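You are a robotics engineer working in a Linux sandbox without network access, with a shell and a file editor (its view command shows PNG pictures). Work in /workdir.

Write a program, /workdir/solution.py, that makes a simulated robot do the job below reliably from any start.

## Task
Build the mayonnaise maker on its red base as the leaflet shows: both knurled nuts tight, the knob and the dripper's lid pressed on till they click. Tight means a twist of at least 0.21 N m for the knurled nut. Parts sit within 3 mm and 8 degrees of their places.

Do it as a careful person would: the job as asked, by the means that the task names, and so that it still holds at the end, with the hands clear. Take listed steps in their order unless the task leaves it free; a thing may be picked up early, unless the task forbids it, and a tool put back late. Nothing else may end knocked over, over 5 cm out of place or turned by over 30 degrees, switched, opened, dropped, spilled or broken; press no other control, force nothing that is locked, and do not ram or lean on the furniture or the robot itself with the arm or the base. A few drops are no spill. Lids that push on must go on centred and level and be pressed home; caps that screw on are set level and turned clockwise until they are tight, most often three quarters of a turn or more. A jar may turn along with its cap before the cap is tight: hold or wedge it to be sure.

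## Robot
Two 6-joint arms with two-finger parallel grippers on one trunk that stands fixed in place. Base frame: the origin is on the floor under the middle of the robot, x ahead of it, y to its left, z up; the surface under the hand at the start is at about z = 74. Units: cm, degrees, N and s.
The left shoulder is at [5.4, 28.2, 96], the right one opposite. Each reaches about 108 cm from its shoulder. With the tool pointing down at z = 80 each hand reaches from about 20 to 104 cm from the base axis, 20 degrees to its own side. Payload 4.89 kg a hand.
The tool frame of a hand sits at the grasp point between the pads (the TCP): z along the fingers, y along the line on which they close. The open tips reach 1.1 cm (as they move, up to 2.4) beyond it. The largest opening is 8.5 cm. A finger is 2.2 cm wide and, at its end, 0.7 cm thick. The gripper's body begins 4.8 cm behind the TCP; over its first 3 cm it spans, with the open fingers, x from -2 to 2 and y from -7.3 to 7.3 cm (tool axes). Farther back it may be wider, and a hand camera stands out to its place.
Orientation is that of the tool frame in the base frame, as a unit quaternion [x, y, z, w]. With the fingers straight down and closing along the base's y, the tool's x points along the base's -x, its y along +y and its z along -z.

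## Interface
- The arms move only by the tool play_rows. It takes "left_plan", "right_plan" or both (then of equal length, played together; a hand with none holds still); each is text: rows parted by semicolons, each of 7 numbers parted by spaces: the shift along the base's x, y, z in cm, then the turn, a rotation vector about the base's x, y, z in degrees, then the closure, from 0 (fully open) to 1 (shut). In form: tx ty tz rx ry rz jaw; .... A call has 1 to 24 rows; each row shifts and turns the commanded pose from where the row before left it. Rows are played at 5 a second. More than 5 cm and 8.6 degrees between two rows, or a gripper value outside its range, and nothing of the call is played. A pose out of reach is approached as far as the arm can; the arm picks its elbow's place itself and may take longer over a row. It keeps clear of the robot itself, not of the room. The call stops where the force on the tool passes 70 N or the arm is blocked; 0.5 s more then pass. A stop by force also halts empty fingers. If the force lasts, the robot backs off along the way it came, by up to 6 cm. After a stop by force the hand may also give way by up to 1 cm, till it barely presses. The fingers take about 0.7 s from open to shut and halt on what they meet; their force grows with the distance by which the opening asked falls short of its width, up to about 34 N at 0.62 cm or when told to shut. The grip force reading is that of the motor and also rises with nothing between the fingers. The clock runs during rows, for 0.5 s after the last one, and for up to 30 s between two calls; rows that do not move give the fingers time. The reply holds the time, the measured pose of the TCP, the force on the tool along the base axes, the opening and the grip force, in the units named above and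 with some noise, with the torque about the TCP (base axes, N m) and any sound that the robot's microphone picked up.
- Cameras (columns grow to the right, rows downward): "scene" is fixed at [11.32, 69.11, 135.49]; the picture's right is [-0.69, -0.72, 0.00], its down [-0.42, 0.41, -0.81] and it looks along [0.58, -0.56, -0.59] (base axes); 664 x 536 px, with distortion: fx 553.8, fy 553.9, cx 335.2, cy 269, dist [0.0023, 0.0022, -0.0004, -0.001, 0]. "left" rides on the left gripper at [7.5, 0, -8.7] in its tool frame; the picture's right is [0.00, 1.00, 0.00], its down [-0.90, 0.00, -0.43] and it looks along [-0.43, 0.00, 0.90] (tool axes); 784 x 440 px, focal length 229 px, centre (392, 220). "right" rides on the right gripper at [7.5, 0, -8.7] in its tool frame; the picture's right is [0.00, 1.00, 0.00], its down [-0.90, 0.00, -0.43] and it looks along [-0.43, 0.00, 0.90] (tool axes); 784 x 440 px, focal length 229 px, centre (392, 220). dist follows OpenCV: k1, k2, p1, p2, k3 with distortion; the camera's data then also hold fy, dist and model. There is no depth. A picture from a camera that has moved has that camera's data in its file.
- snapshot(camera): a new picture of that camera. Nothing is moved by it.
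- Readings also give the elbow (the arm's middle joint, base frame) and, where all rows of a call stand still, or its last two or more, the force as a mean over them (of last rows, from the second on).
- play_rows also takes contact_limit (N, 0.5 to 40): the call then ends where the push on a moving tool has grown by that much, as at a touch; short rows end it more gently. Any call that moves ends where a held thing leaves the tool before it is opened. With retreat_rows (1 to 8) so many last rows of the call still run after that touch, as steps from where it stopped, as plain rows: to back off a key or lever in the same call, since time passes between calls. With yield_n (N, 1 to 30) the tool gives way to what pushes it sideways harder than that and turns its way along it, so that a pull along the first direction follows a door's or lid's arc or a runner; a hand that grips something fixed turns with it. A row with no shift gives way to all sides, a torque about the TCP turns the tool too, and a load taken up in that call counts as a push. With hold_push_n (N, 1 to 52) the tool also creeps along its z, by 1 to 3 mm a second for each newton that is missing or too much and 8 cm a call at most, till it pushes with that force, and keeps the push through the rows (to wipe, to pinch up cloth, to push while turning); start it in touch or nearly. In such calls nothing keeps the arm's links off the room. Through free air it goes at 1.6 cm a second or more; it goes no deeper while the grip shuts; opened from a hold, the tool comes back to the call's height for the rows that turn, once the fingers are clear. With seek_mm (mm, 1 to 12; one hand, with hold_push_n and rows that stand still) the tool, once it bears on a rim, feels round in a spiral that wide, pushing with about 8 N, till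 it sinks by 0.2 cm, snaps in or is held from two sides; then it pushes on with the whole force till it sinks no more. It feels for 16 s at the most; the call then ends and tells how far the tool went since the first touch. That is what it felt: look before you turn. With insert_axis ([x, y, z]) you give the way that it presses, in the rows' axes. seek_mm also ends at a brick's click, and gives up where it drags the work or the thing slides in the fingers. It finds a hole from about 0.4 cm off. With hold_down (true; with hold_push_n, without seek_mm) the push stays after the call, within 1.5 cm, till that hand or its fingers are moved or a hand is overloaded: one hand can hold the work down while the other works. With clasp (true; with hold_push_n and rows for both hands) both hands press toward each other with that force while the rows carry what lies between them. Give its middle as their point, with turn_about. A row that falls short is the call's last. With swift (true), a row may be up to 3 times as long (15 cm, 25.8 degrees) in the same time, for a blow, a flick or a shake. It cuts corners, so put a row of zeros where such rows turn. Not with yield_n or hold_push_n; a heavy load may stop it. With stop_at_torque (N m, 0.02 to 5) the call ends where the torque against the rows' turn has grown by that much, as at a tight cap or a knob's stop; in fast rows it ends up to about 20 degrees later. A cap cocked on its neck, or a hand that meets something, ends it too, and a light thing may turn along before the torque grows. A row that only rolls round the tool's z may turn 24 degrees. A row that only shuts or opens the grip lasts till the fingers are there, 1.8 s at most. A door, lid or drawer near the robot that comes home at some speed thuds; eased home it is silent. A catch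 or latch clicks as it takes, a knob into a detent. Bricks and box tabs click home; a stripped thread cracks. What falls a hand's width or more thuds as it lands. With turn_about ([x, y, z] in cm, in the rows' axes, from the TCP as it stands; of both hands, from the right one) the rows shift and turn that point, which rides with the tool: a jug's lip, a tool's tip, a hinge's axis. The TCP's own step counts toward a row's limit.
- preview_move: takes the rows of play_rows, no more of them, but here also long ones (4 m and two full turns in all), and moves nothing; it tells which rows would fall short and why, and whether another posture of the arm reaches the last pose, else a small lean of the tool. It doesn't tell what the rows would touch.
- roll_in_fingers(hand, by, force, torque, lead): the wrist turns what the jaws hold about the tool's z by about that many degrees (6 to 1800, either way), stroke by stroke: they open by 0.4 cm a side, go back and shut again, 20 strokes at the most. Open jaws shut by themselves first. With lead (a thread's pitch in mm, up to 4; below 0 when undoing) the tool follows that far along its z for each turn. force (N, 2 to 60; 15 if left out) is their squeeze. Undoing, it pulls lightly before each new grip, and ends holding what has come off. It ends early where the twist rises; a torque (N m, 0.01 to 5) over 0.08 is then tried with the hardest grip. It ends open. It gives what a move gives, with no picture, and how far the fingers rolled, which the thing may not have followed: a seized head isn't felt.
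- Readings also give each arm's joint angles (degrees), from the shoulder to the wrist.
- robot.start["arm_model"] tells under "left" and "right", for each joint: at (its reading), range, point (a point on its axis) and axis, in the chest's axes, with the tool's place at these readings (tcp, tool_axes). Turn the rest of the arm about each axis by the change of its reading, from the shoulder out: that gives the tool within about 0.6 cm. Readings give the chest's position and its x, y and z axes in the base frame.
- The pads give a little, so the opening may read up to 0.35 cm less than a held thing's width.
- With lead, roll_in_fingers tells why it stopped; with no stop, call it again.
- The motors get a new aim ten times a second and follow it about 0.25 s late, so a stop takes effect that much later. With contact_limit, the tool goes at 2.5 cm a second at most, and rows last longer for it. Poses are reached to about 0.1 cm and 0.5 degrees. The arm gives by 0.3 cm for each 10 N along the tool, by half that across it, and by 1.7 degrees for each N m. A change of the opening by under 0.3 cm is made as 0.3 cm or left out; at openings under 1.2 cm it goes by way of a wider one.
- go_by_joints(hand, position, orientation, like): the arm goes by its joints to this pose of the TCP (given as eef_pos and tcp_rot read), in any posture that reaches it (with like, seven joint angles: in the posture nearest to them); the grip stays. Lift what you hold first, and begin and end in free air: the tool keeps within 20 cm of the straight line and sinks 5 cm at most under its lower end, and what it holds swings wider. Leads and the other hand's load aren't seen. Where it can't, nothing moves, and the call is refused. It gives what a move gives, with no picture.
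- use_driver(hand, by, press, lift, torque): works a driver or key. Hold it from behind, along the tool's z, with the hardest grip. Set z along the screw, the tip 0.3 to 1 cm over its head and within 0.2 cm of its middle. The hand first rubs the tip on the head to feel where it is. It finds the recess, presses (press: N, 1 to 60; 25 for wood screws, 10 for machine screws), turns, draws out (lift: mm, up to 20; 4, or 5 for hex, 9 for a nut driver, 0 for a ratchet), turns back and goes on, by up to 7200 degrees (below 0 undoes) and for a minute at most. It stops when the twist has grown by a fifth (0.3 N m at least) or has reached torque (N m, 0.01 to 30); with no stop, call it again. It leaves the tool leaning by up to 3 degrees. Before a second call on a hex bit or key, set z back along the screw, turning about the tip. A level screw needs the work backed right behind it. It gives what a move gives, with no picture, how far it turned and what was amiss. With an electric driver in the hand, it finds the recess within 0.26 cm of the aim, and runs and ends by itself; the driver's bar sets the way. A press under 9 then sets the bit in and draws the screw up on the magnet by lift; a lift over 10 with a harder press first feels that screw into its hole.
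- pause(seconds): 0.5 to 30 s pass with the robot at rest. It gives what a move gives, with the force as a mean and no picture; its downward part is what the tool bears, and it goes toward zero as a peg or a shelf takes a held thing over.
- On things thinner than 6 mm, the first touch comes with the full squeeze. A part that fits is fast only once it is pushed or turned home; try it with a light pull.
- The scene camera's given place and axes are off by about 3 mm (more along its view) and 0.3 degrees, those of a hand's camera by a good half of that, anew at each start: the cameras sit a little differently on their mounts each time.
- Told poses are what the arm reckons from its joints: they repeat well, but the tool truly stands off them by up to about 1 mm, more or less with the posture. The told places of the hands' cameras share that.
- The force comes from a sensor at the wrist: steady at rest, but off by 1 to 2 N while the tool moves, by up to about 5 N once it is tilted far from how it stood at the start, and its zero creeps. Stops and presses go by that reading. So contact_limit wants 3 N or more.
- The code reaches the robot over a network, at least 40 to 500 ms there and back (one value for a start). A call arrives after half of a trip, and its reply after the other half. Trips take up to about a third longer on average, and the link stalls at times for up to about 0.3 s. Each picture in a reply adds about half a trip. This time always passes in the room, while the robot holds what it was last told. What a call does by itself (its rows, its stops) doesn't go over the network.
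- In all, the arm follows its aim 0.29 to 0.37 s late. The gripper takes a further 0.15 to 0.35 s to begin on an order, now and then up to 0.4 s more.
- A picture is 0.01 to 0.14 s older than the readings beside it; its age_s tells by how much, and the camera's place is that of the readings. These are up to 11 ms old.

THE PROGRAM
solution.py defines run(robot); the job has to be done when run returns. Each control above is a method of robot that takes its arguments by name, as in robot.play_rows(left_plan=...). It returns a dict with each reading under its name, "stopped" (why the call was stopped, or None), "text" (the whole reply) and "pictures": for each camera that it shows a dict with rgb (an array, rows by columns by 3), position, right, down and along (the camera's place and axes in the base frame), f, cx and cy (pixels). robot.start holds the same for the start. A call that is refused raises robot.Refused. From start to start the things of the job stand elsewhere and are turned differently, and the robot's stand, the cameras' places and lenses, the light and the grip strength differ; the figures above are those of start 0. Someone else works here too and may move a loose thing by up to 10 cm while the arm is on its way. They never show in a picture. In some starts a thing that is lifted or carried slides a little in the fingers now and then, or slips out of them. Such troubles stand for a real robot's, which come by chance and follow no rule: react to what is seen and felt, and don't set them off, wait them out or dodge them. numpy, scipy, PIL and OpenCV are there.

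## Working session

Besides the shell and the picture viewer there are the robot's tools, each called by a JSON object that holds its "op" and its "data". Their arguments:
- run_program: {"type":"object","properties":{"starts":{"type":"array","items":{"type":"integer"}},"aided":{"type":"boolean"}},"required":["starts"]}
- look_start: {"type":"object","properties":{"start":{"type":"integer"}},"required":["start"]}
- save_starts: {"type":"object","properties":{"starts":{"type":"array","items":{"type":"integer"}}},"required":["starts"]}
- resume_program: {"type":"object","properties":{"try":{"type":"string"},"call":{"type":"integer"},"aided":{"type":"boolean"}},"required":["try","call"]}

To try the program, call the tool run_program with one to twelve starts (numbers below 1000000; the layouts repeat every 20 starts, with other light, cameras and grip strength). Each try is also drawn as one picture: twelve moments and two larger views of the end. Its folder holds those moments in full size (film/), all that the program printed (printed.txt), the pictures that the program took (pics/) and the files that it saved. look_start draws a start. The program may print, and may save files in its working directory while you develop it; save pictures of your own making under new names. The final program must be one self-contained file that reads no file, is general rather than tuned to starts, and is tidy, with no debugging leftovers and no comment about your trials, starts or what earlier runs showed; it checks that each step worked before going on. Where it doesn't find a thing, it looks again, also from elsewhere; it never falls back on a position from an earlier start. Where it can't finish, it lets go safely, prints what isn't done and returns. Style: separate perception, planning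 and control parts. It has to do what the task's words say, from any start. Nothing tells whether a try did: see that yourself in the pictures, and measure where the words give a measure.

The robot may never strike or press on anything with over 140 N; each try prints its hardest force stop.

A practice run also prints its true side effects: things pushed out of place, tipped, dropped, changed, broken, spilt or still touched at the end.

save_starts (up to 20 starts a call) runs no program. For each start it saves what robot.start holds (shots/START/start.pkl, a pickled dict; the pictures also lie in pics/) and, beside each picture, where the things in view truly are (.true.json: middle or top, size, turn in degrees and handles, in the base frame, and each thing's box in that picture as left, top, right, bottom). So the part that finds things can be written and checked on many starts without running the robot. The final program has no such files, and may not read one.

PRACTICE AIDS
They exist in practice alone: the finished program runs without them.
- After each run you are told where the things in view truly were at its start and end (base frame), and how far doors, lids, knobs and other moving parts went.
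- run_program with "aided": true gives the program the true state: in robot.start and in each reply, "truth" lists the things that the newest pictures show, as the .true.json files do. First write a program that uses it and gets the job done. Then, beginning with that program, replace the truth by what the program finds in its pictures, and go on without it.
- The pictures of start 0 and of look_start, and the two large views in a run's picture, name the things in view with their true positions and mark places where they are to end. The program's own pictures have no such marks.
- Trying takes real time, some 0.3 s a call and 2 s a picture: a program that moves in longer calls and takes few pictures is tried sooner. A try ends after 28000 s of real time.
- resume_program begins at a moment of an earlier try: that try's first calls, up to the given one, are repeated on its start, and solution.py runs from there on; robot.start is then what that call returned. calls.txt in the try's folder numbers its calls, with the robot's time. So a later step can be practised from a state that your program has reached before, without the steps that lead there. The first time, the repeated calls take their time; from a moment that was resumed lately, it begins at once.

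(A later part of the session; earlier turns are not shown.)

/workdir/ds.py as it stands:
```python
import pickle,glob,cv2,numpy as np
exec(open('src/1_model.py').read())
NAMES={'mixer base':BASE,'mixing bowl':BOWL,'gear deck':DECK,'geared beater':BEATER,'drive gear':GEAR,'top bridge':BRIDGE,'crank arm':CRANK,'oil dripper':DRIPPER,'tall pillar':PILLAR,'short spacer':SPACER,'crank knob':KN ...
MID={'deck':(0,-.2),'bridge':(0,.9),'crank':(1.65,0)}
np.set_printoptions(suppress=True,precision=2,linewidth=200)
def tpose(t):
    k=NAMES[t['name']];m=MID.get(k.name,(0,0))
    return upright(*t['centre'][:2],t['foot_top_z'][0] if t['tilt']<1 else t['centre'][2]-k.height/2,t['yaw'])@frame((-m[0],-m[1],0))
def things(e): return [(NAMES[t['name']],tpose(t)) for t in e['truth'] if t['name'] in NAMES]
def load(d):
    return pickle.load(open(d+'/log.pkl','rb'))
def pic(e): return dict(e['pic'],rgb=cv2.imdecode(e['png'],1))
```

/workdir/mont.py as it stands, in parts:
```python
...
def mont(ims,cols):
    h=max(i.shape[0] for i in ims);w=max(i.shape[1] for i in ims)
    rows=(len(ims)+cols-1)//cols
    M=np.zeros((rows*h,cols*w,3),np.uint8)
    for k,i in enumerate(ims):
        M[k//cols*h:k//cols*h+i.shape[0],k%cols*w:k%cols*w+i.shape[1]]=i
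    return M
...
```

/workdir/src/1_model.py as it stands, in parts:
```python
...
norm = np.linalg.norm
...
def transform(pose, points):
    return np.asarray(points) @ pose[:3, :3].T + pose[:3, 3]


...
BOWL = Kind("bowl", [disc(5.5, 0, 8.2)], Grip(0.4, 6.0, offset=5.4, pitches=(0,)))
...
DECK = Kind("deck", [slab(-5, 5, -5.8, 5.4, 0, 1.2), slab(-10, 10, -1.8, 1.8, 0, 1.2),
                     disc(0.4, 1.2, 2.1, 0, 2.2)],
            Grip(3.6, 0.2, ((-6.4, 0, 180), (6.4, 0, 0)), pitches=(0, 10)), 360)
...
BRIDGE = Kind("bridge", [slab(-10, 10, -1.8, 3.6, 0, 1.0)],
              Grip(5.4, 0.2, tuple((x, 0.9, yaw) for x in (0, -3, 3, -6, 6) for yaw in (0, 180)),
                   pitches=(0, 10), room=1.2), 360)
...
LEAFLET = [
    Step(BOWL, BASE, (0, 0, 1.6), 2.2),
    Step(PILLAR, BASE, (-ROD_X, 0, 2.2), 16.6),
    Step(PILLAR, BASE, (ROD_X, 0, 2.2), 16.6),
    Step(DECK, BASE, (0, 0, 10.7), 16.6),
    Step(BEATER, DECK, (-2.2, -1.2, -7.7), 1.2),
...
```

```bash
cd /workdir && cat core0.py cal0.py mont.py col.py; ls runs | tr '\n' ' '; python3 -c "
from ds import *
L=load('runs/013_start23')
print([(i,e['tag'],e.get('kind','')) for i,e in enumerate(L)][:60]);print(len(L));print(L[0]['pic']);print(L[0]['truth'][0])"
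```

```text
import numpy as np, cv2, pickle
from scipy.spatial.transform import Rotation as Rot
np.set_printoptions(suppress=True,precision=3,linewidth=200)
def frame(p=(0,0,0),rv=(0,0,0)):
    T=np.eye(4);T[:3,:3]=Rot.from_rotvec(np.array(rv,float),degrees=True).as_matrix();T[:3,3]=p;return T
def ap(T,P): return P@T[:3,:3].T+T[:3,3]
inv=np.linalg.inv
a=np.radians(25.5)
MOUNT=np.eye(4);MOUNT[:3,:3]=np.array([[0,1,0],[-np.cos(a),0,-np.sin(a)],[-np.sin(a),0,np.cos(a)]]).T;MOUNT[:3,3]=[7.5,0,-8.7]
def tip(w): return np.interp(w,[0,.9,1.73,2.52,3.44,5.12,6.84,8.52],[2.38,2.41,2.40,2.37,2.28,2.04,1.65,1.05])
class View:
    def __init__(s,e,usecam=False):
        p=e['pic'];s.img=p['rgb'].astype(np.float32);s.f=p['f'];s.c=np.array([p['cx']-.5,p['cy']-.5]);s.w=e['w'];s.tag=e['tag']
        A=np.array([p['right'],p['down'],p['along']]).T
        s.tool=np.eye(4);s.tool[:3,:3]=Rot.from_matrix(A@MOUNT[:3,:3].T).as_matrix();s.tool[:3,3]=e['p']
        if usecam: s.tool[:3,3]=p['position']-s.tool[:3,:3]@MOUNT[:3,3]
        s.mount=MOUNT
    @property
    def pose(s): return s.tool@s.mount
    def proj(s,P,mount=None,f=None):
        Q=ap(inv(s.tool@(s.mount if mount is None else mount)),P);return Q[...,:2]/Q[...,2:]*(f or s.f)+s.c
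def prof(img,uv,n,L):
    t=np.arange(-L-1,L+1.01,.5);tg=n[:,::-1]*[1,-1];o=0
    for k in(-.8,0,.8):
        q=(uv[:,None]+t[None,:,None]*n[:,None]+k*tg[:,None]).astype(np.float32)
        o=o+cv2.remap(img,q[...,0],q[...,1],cv2.INTER_CUBIC,borderMode=cv2.BORDER_REPLICATE)/3
    return t[2:-2],o[:,:-4]-o[:,4:]+.5*(o[:,1:-3]-o[:,3:-1])
def peak(t,g):
    k=np.clip(g.argmax(1),1,len(t)-2);i=np.arange(len(g));a,b,c=g[i,k-1],g[i,k],g[i,k+1]
    d=np.clip((a-c)/(2*np.minimum(a-2*b+c,-1e-6)),-1,1)
    return t[k]+.5*d,b*((b>=a)&(b>=c))
def seg(a,b,nrm,step=.3,trim=.3):
    a=np.array(a,float);b=np.array(b,float);l=np.linalg.norm(b-a);t=np.linspace(trim/l,1-trim/l,max(2,int(l/step)))
    return a+t[:,None]*(b-a),np.tile((b-a)/l,(len(t),1)),np.tile(np.array(nrm,float),(len(t),1))
def free(uv): 
    u=np.abs(uv[:,0]-392);v=uv[:,1]
    return (v>3)&(u<388)&(v<np.interp(u,[0,55,65,70,100,140,200,390],[350,350,300,240,240,285,300,430]))
def load(d):
    L=pickle.load(open(d+'/log.pkl','rb'));return [e for e in L if 'pic' in e],[e for e in L if e['tag']=='truth'][-1]['T']
from core0 import *
import sys
from scipy.optimize import least_squares
def calib(V,b,sig,verbose=True):
    E=[seg((-10.5,-6.5,0),(10.5,-6.5,0),(0,-1,0)),seg((-10.5,6.5,0),(10.5,6.5,0),(0,1,0)),seg((-10.5,-6.5,0),(-10.5,6.5,0),(-1,0,0)),seg((10.5,-6.5,0),(10.5,6.5,0),(1,0,0))]
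    P,T,N=[np.vstack(x) for x in zip(*E)]
    x=np.zeros(12)
    def un(x): return frame(x[:3])@MOUNT@frame(rv=x[3:6]),frame([b['centre'][0]+x[6],b['centre'][1]+x[7],76+x[8]],[0,0,b['yaw']+x[9]])
    for L in(8,4,2,2):
        m,B=un(x);obs=[]
        for v in V:
            uv=v.proj(ap(B,P),m);t=v.proj(ap(B,P+.01*T),m)-uv;n=t[:,::-1]*[1,-1];n/=np.linalg.norm(n,axis=1)[:,None]
            n*=np.sign(((v.proj(ap(B,P+.01*N),m)-uv)*n).sum(1))[:,None]
            tt,g=prof(v.img,uv,n,L);d,s=peak(tt,g@[1,-1,0]);ok=(s>25)&free(uv)
            obs.append((v,P[ok],(uv+d[:,None]*n)[ok],n[ok]))
        def res(x,split=False):
            m,B=un(x);r=[((v.proj(ap(B,p),m,228.7+x[11])-q)*n).sum(1)+x[10] for v,p,q,n in obs]
            return r if split else np.concatenate(r+[x/sig*.3])
        x=least_squares(res,x,loss='soft_l1',f_scale=.3).x
    if verbose: print(x,' rms',np.array([1.48*np.median(np.abs(r)) for r in res(x,True)]).round(2),[len(o[1]) for o in obs])
    return un(x)
if __name__=='__main__':
  for usecam,sig in((0,[1,1,1,1,1,1,9,9,1,9,1,1e-3]),(1,[1,1,1,1,1,1,9,9,1,9,1,1e-3]),(0,[1,1,1,1,1,1,9,9,1,9,1,9])):
    print()
    for s in(0,2,5,9):
        L,T=load(f'runs/006_start{s}')
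        for h in('left','right'):
            V=[View(e,usecam) for e in L if e['hand']==h and e['tag'].startswith('cal')]
            print(s,h[0],end=' ');calib(V,T['mixer base'][0],np.array(sig))
import sys,cv2,numpy as np
def mont(ims,cols):
    h=max(i.shape[0] for i in ims);w=max(i.shape[1] for i in ims)
    rows=(len(ims)+cols-1)//cols
    M=np.zeros((rows*h,cols*w,3),np.uint8)
    for k,i in enumerate(ims):
        M[k//cols*h:k//cols*h+i.shape[0],k%cols*w:k%cols*w+i.shape[1]]=i
    return M
if __name__=='__main__':
    out=sys.argv[1];cols=int(sys.argv[2]);sc=float(sys.argv[3])
    ims=[cv2.resize(cv2.imread(f),None,fx=sc,fy=sc,interpolation=cv2.INTER_AREA if sc<1 else cv2.INTER_CUBIC) for f in sys.argv[4:]]
    cv2.imwrite(out,mont(ims,cols))
from ds import *
import collections
PT={'base':[(7,4,2.2),(-7,-4,2.2)],'deck':[(3.5,3.5,1.2),(-3.5,-4,1.2)],'beater':[(0,0,11.25)],'gear':[(1.5,0,1),(-1.5,0,1)],'bridge':[(4,1,1),(-4,1,1)],'crank':[(2,0,1)],'dripper':[(0,0,4.5)],'pillar':[(.7,0,8.5),(-.7,0,8.5)],'spacer':[(0,0,1.8)],'knob':[(0,0,3.2)],'lid':[(0,0,1.9)],'nut':[(1,0,1.6),(-1,0,1.6)],'bowl':[(0,0,6)]}
S=collections.defaultdict(list)
for d in sorted(glob.glob('runs/013_*')):
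    L=load(d)
    for side in('left','right'):
        E=[e for e in L if e['side']==side and e['tag'] in('survey','cal')];tab=[];loc=collections.defaultdict(list)
        for e in E:
            p=pic(e);im=p['rgb'].astype(float);A=np.array([p['right'],p['down'],p['along']])
            def at(P):
                q=A@(P-p['position']);u,v=(q[:2]/q[2]*p['f']+[p['cx'],p['cy']]).astype(int)
                return im[v,u] if q[2]>0 and 0<=u<784 and 0<=v<240 and abs(q[0]/q[2])<1.2 else None
            for P in[(50,18,74),(45,15,74),(66,28,74),(55,-2,74),(55,22,74),(60,-22,74)]:
                c=at(np.array(P,float))
                if c is not None: tab.append(c)
            for k,q in things(e):
                for x in PT[k.name]:
                    c=at(transform(q,x))
                    if c is not None: loc[k.name].append(c)
                if k is NUT:
                    c=at(transform(q,(4,0,0)))
                    if c is not None: loc['wood'].append(c)
        t=np.median(tab,0);print(d[-2:],side[0],t,end=' | ')
        loc['table']=tab
        for k,v in loc.items():
            v=np.log((np.array(v)+1)/t);S[k]+=list(np.c_[v[:,0]-v[:,1],v[:,2]-v[:,1],np.log((np.exp(v)*t).mean(1)/t.mean())])
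print()
for k,v in S.items(): print('%-8s'%k,len(v),*[np.percentile(np.array(v)[:,i],[5,25,50,75,95]) for i in range(3)])
002_start1 003_start0 004_start0 005_start0 006_start0 006_start2 006_start5 006_start9 007_start0 008_start0 009_start0 010_start0 011_start0 012_start0 013_start21 013_start22 013_start23 013_start24 013_start25 013_start26 013_start27 013_start28 013_start29 013_start30 013_start31 013_start32 014_start31 [(0, 'survey', ''), (1, 'survey', ''), (2, 'survey', ''), (3, 'cal', ''), (4, 'cal', ''), (5, 'cal', ''), (6, 'cal', ''), (7, 'cal', ''), (8, 'cal', ''), (9, 'cal', ''), (10, 'survey', ''), (11, 'survey', ''), (12, 'survey', ''), (13, 'cal', ''), (14, 'cal', ''), (15, 'cal', ''), (16, 'cal', ''), (17, 'cal', ''), (18, 'cal', ''), (19, 'above', 'bowl'), (20, 'hover', 'bowl'), (21, 'around', 'bowl'), (22, 'gripped', 'bowl'), (23, 'lifted', 'bowl'), (24, 'target', 'bowl'), (25, 'over', 'bowl'), (26, 'down', 'bowl'), (27, 'done', 'bowl'), (28, 'above', 'pillar'), (29, 'hover', 'pillar'), (30, 'around', 'pillar'), (31, 'gripped', 'pillar'), (32, 'lifted', 'pillar'), (33, 'target', 'pillar'), (34, 'over', 'pillar'), (35, 'down', 'pillar'), (36, 'done', 'pillar'), (37, 'above', 'pillar'), (38, 'hover', 'pillar'), (39, 'around', 'pillar'), (40, 'gripped', 'pillar'), (41, 'lifted', 'pillar'), (42, 'target', 'pillar'), (43, 'over', 'pillar'), (44, 'down', 'pillar'), (45, 'done', 'pillar'), (46, 'above', 'deck'), (47, 'hover', 'deck'), (48, 'around', 'deck'), (49, 'gripped', 'deck'), (50, 'lifted', 'deck'), (51, 'target', 'deck'), (52, 'over', 'deck'), (53, 'down', 'deck'), (54, 'done', 'deck'), (55, 'above', 'beater'), (56, 'hover', 'beater'), (57, 'around', 'beater'), (58, 'gripped', 'beater'), (59, 'lifted', 'beater')]
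162
{'position': array([ 50.04,  31.97, 109.87]), 'right': array([ 0.,  1., -0.]), 'down': array([ 0.9 , -0.  ,  0.43]), 'along': array([ 0.43, -0.  , -0.9 ]), 'f': 228.7, 'cx': 392.0, 'cy': 220.0, 'age_s': 0.055}
{'name': 'mixer base', 'centre': [61.7, 11.7, 82.3], 'size': [21.0, 13.0, 16.7], 'yaw': -89.0, 'tilt': 0, 'foot_top_z': [74.0, 90.6]}
```

View /workdir/start0/pics/000_scene.png

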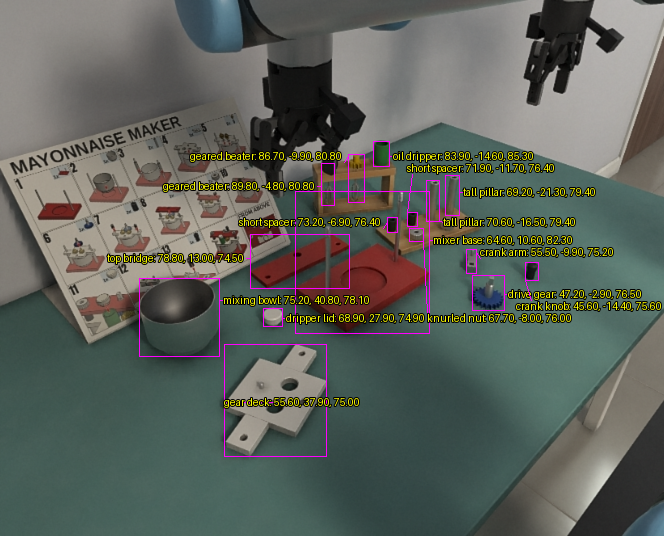

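```bash
cd /workdir && cat > show.py <<'E'
import sys
from ds import *
from mont import mont
d=sys.argv[1];cols=int(sys.argv[2]);sc=float(sys.argv[3]);L=load(d if '/' in d else 'runs/013_start'+d)
ims=[]
for a in sys.argv[4:]:
    e=L[int(a)];im=pic(e)['rgb'][...,::-1].copy()
    im=cv2.resize(im,None,fx=sc,fy=sc,interpolation=cv2.INTER_AREA if sc<1 else cv2.INTER_CUBIC)
    cv2.putText(im,f"{a} {e['tag']} {e.get('kind','')}",(4,14),0,.5,(0,255,255),1);ims.append(im)
cv2.imwrite('v/a.png',mont(ims,cols))
E
rm -f v/a.png; python3 show.py 23 2 1 0 1 2 10 11 12
```

```text
(no output)
```

View /workdir/v/a.png

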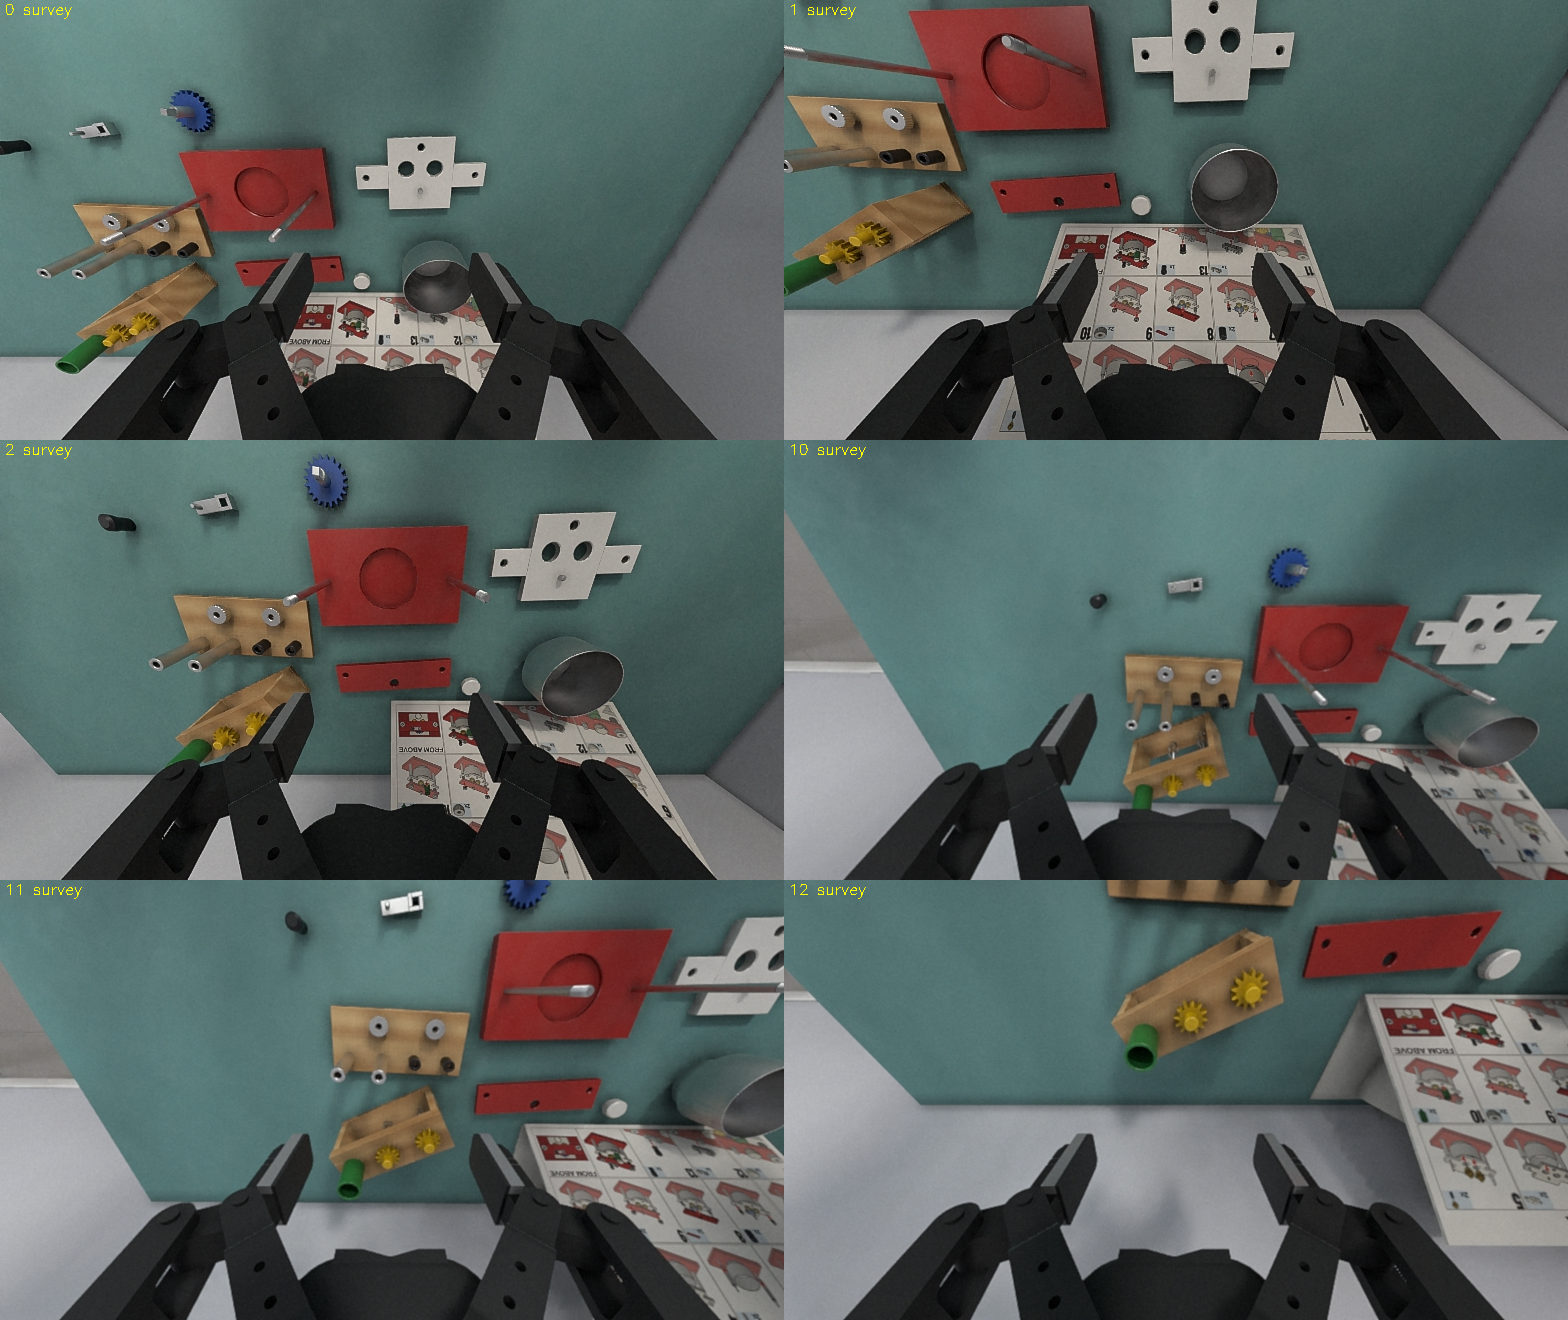

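```bash
cd /workdir && cat > crops.py <<'E'
import sys
from ds import *
from mont import mont
d=sys.argv[1];L=load('runs/013_start'+d);tags=sys.argv[2].split(',');steps=[int(a) for a in sys.argv[3].split(',')]
ims=[]
for s in steps:
  for tag in tags:
    E=[e for e in L if e.get('step')==s and e['tag']==tag]
    if not E: ims.append(np.zeros((260,260,3),np.uint8));continue
    e=E[-1];p=pic(e);A=np.array([p['right'],p['down'],p['along']]);k=LEAFLET[s].kind
    c=[q for kk,q in things(e) if kk is k];q=min(c,key=lambda q:norm(q[:2,3]-e['pose'][:2,3]))
    P=A@(transform(q,(0,0,k.height/2))-p['position']);u,v=P[:2]/P[2]*p['f']+[p['cx'],p['cy']]
    h=65 if k not in(BOWL,DECK,BRIDGE) else 200
    if tag=='above' and h==65: h=40
    M=np.array([[130/h,0,130-u*130/h],[0,130/h,130-v*130/h]]);im=cv2.warpAffine(p['rgb'][...,::-1],M,(260,260),flags=cv2.INTER_CUBIC)
    cv2.putText(im,f"{L.index(e) if 0 else [id(x) for x in L].index(id(e))} {tag}",(4,14),0,.5,(0,255,255),1);ims.append(im)
cv2.imwrite('v/a.png',mont(ims,len(tags)))
E
rm -f v/a.png; python3 crops.py 23 above,hover,around,gripped,lifted,over,done 1,4,6,7,10,12
```

```text
(no output)
```

View /workdir/v/a.png

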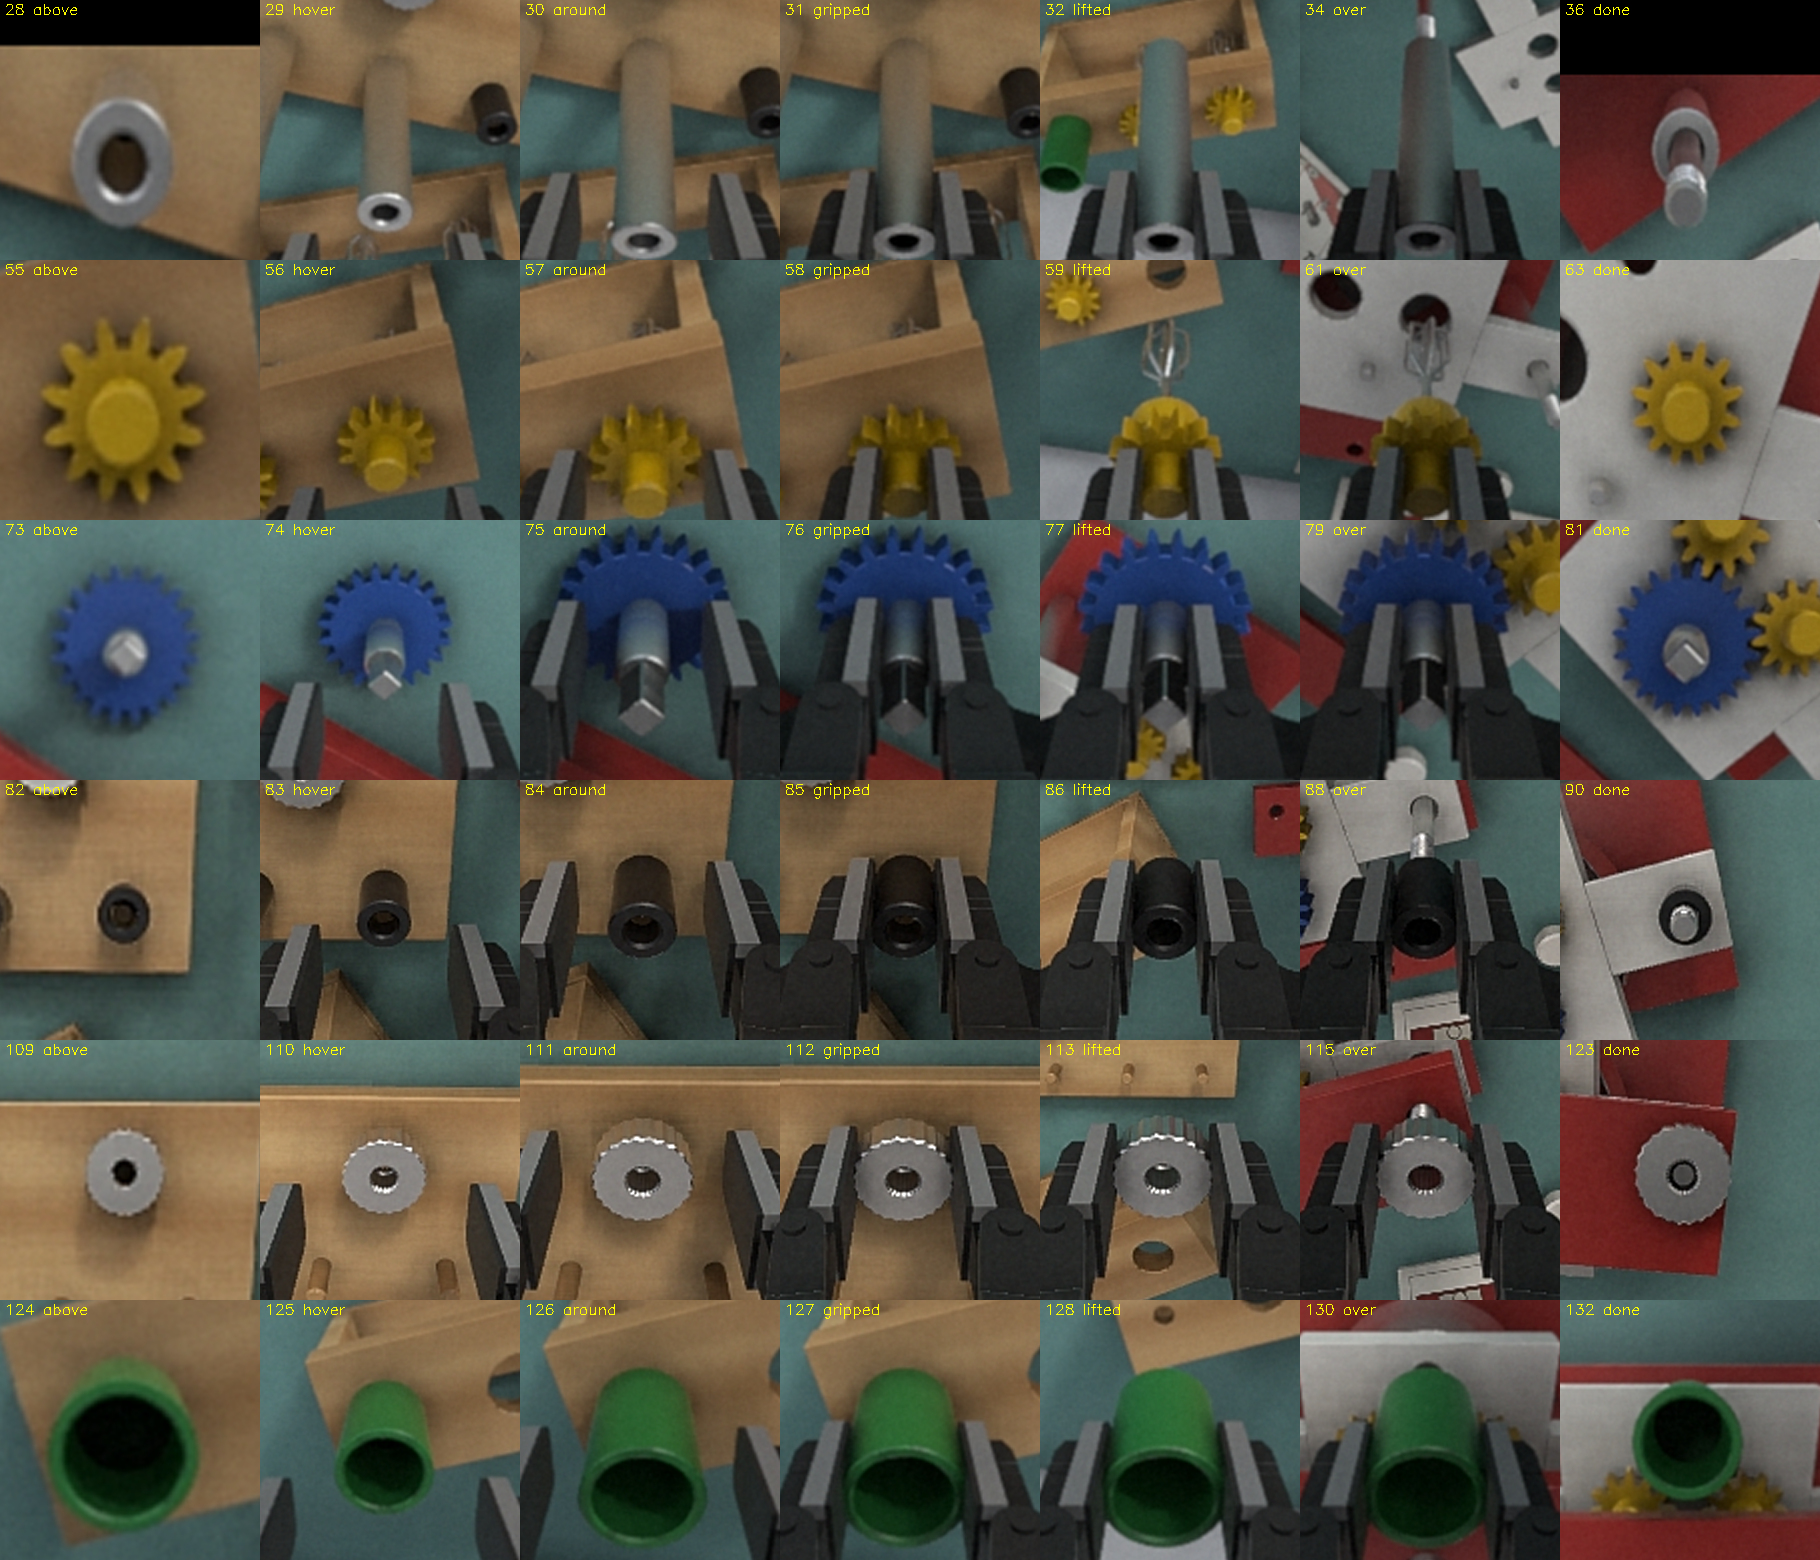

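```bash
cd /workdir && rm -f v/a.png; python3 crops.py 23 above,hover,around,lifted,target,over,done 0,3,9,13,14,15
```

```text
(no output)
```

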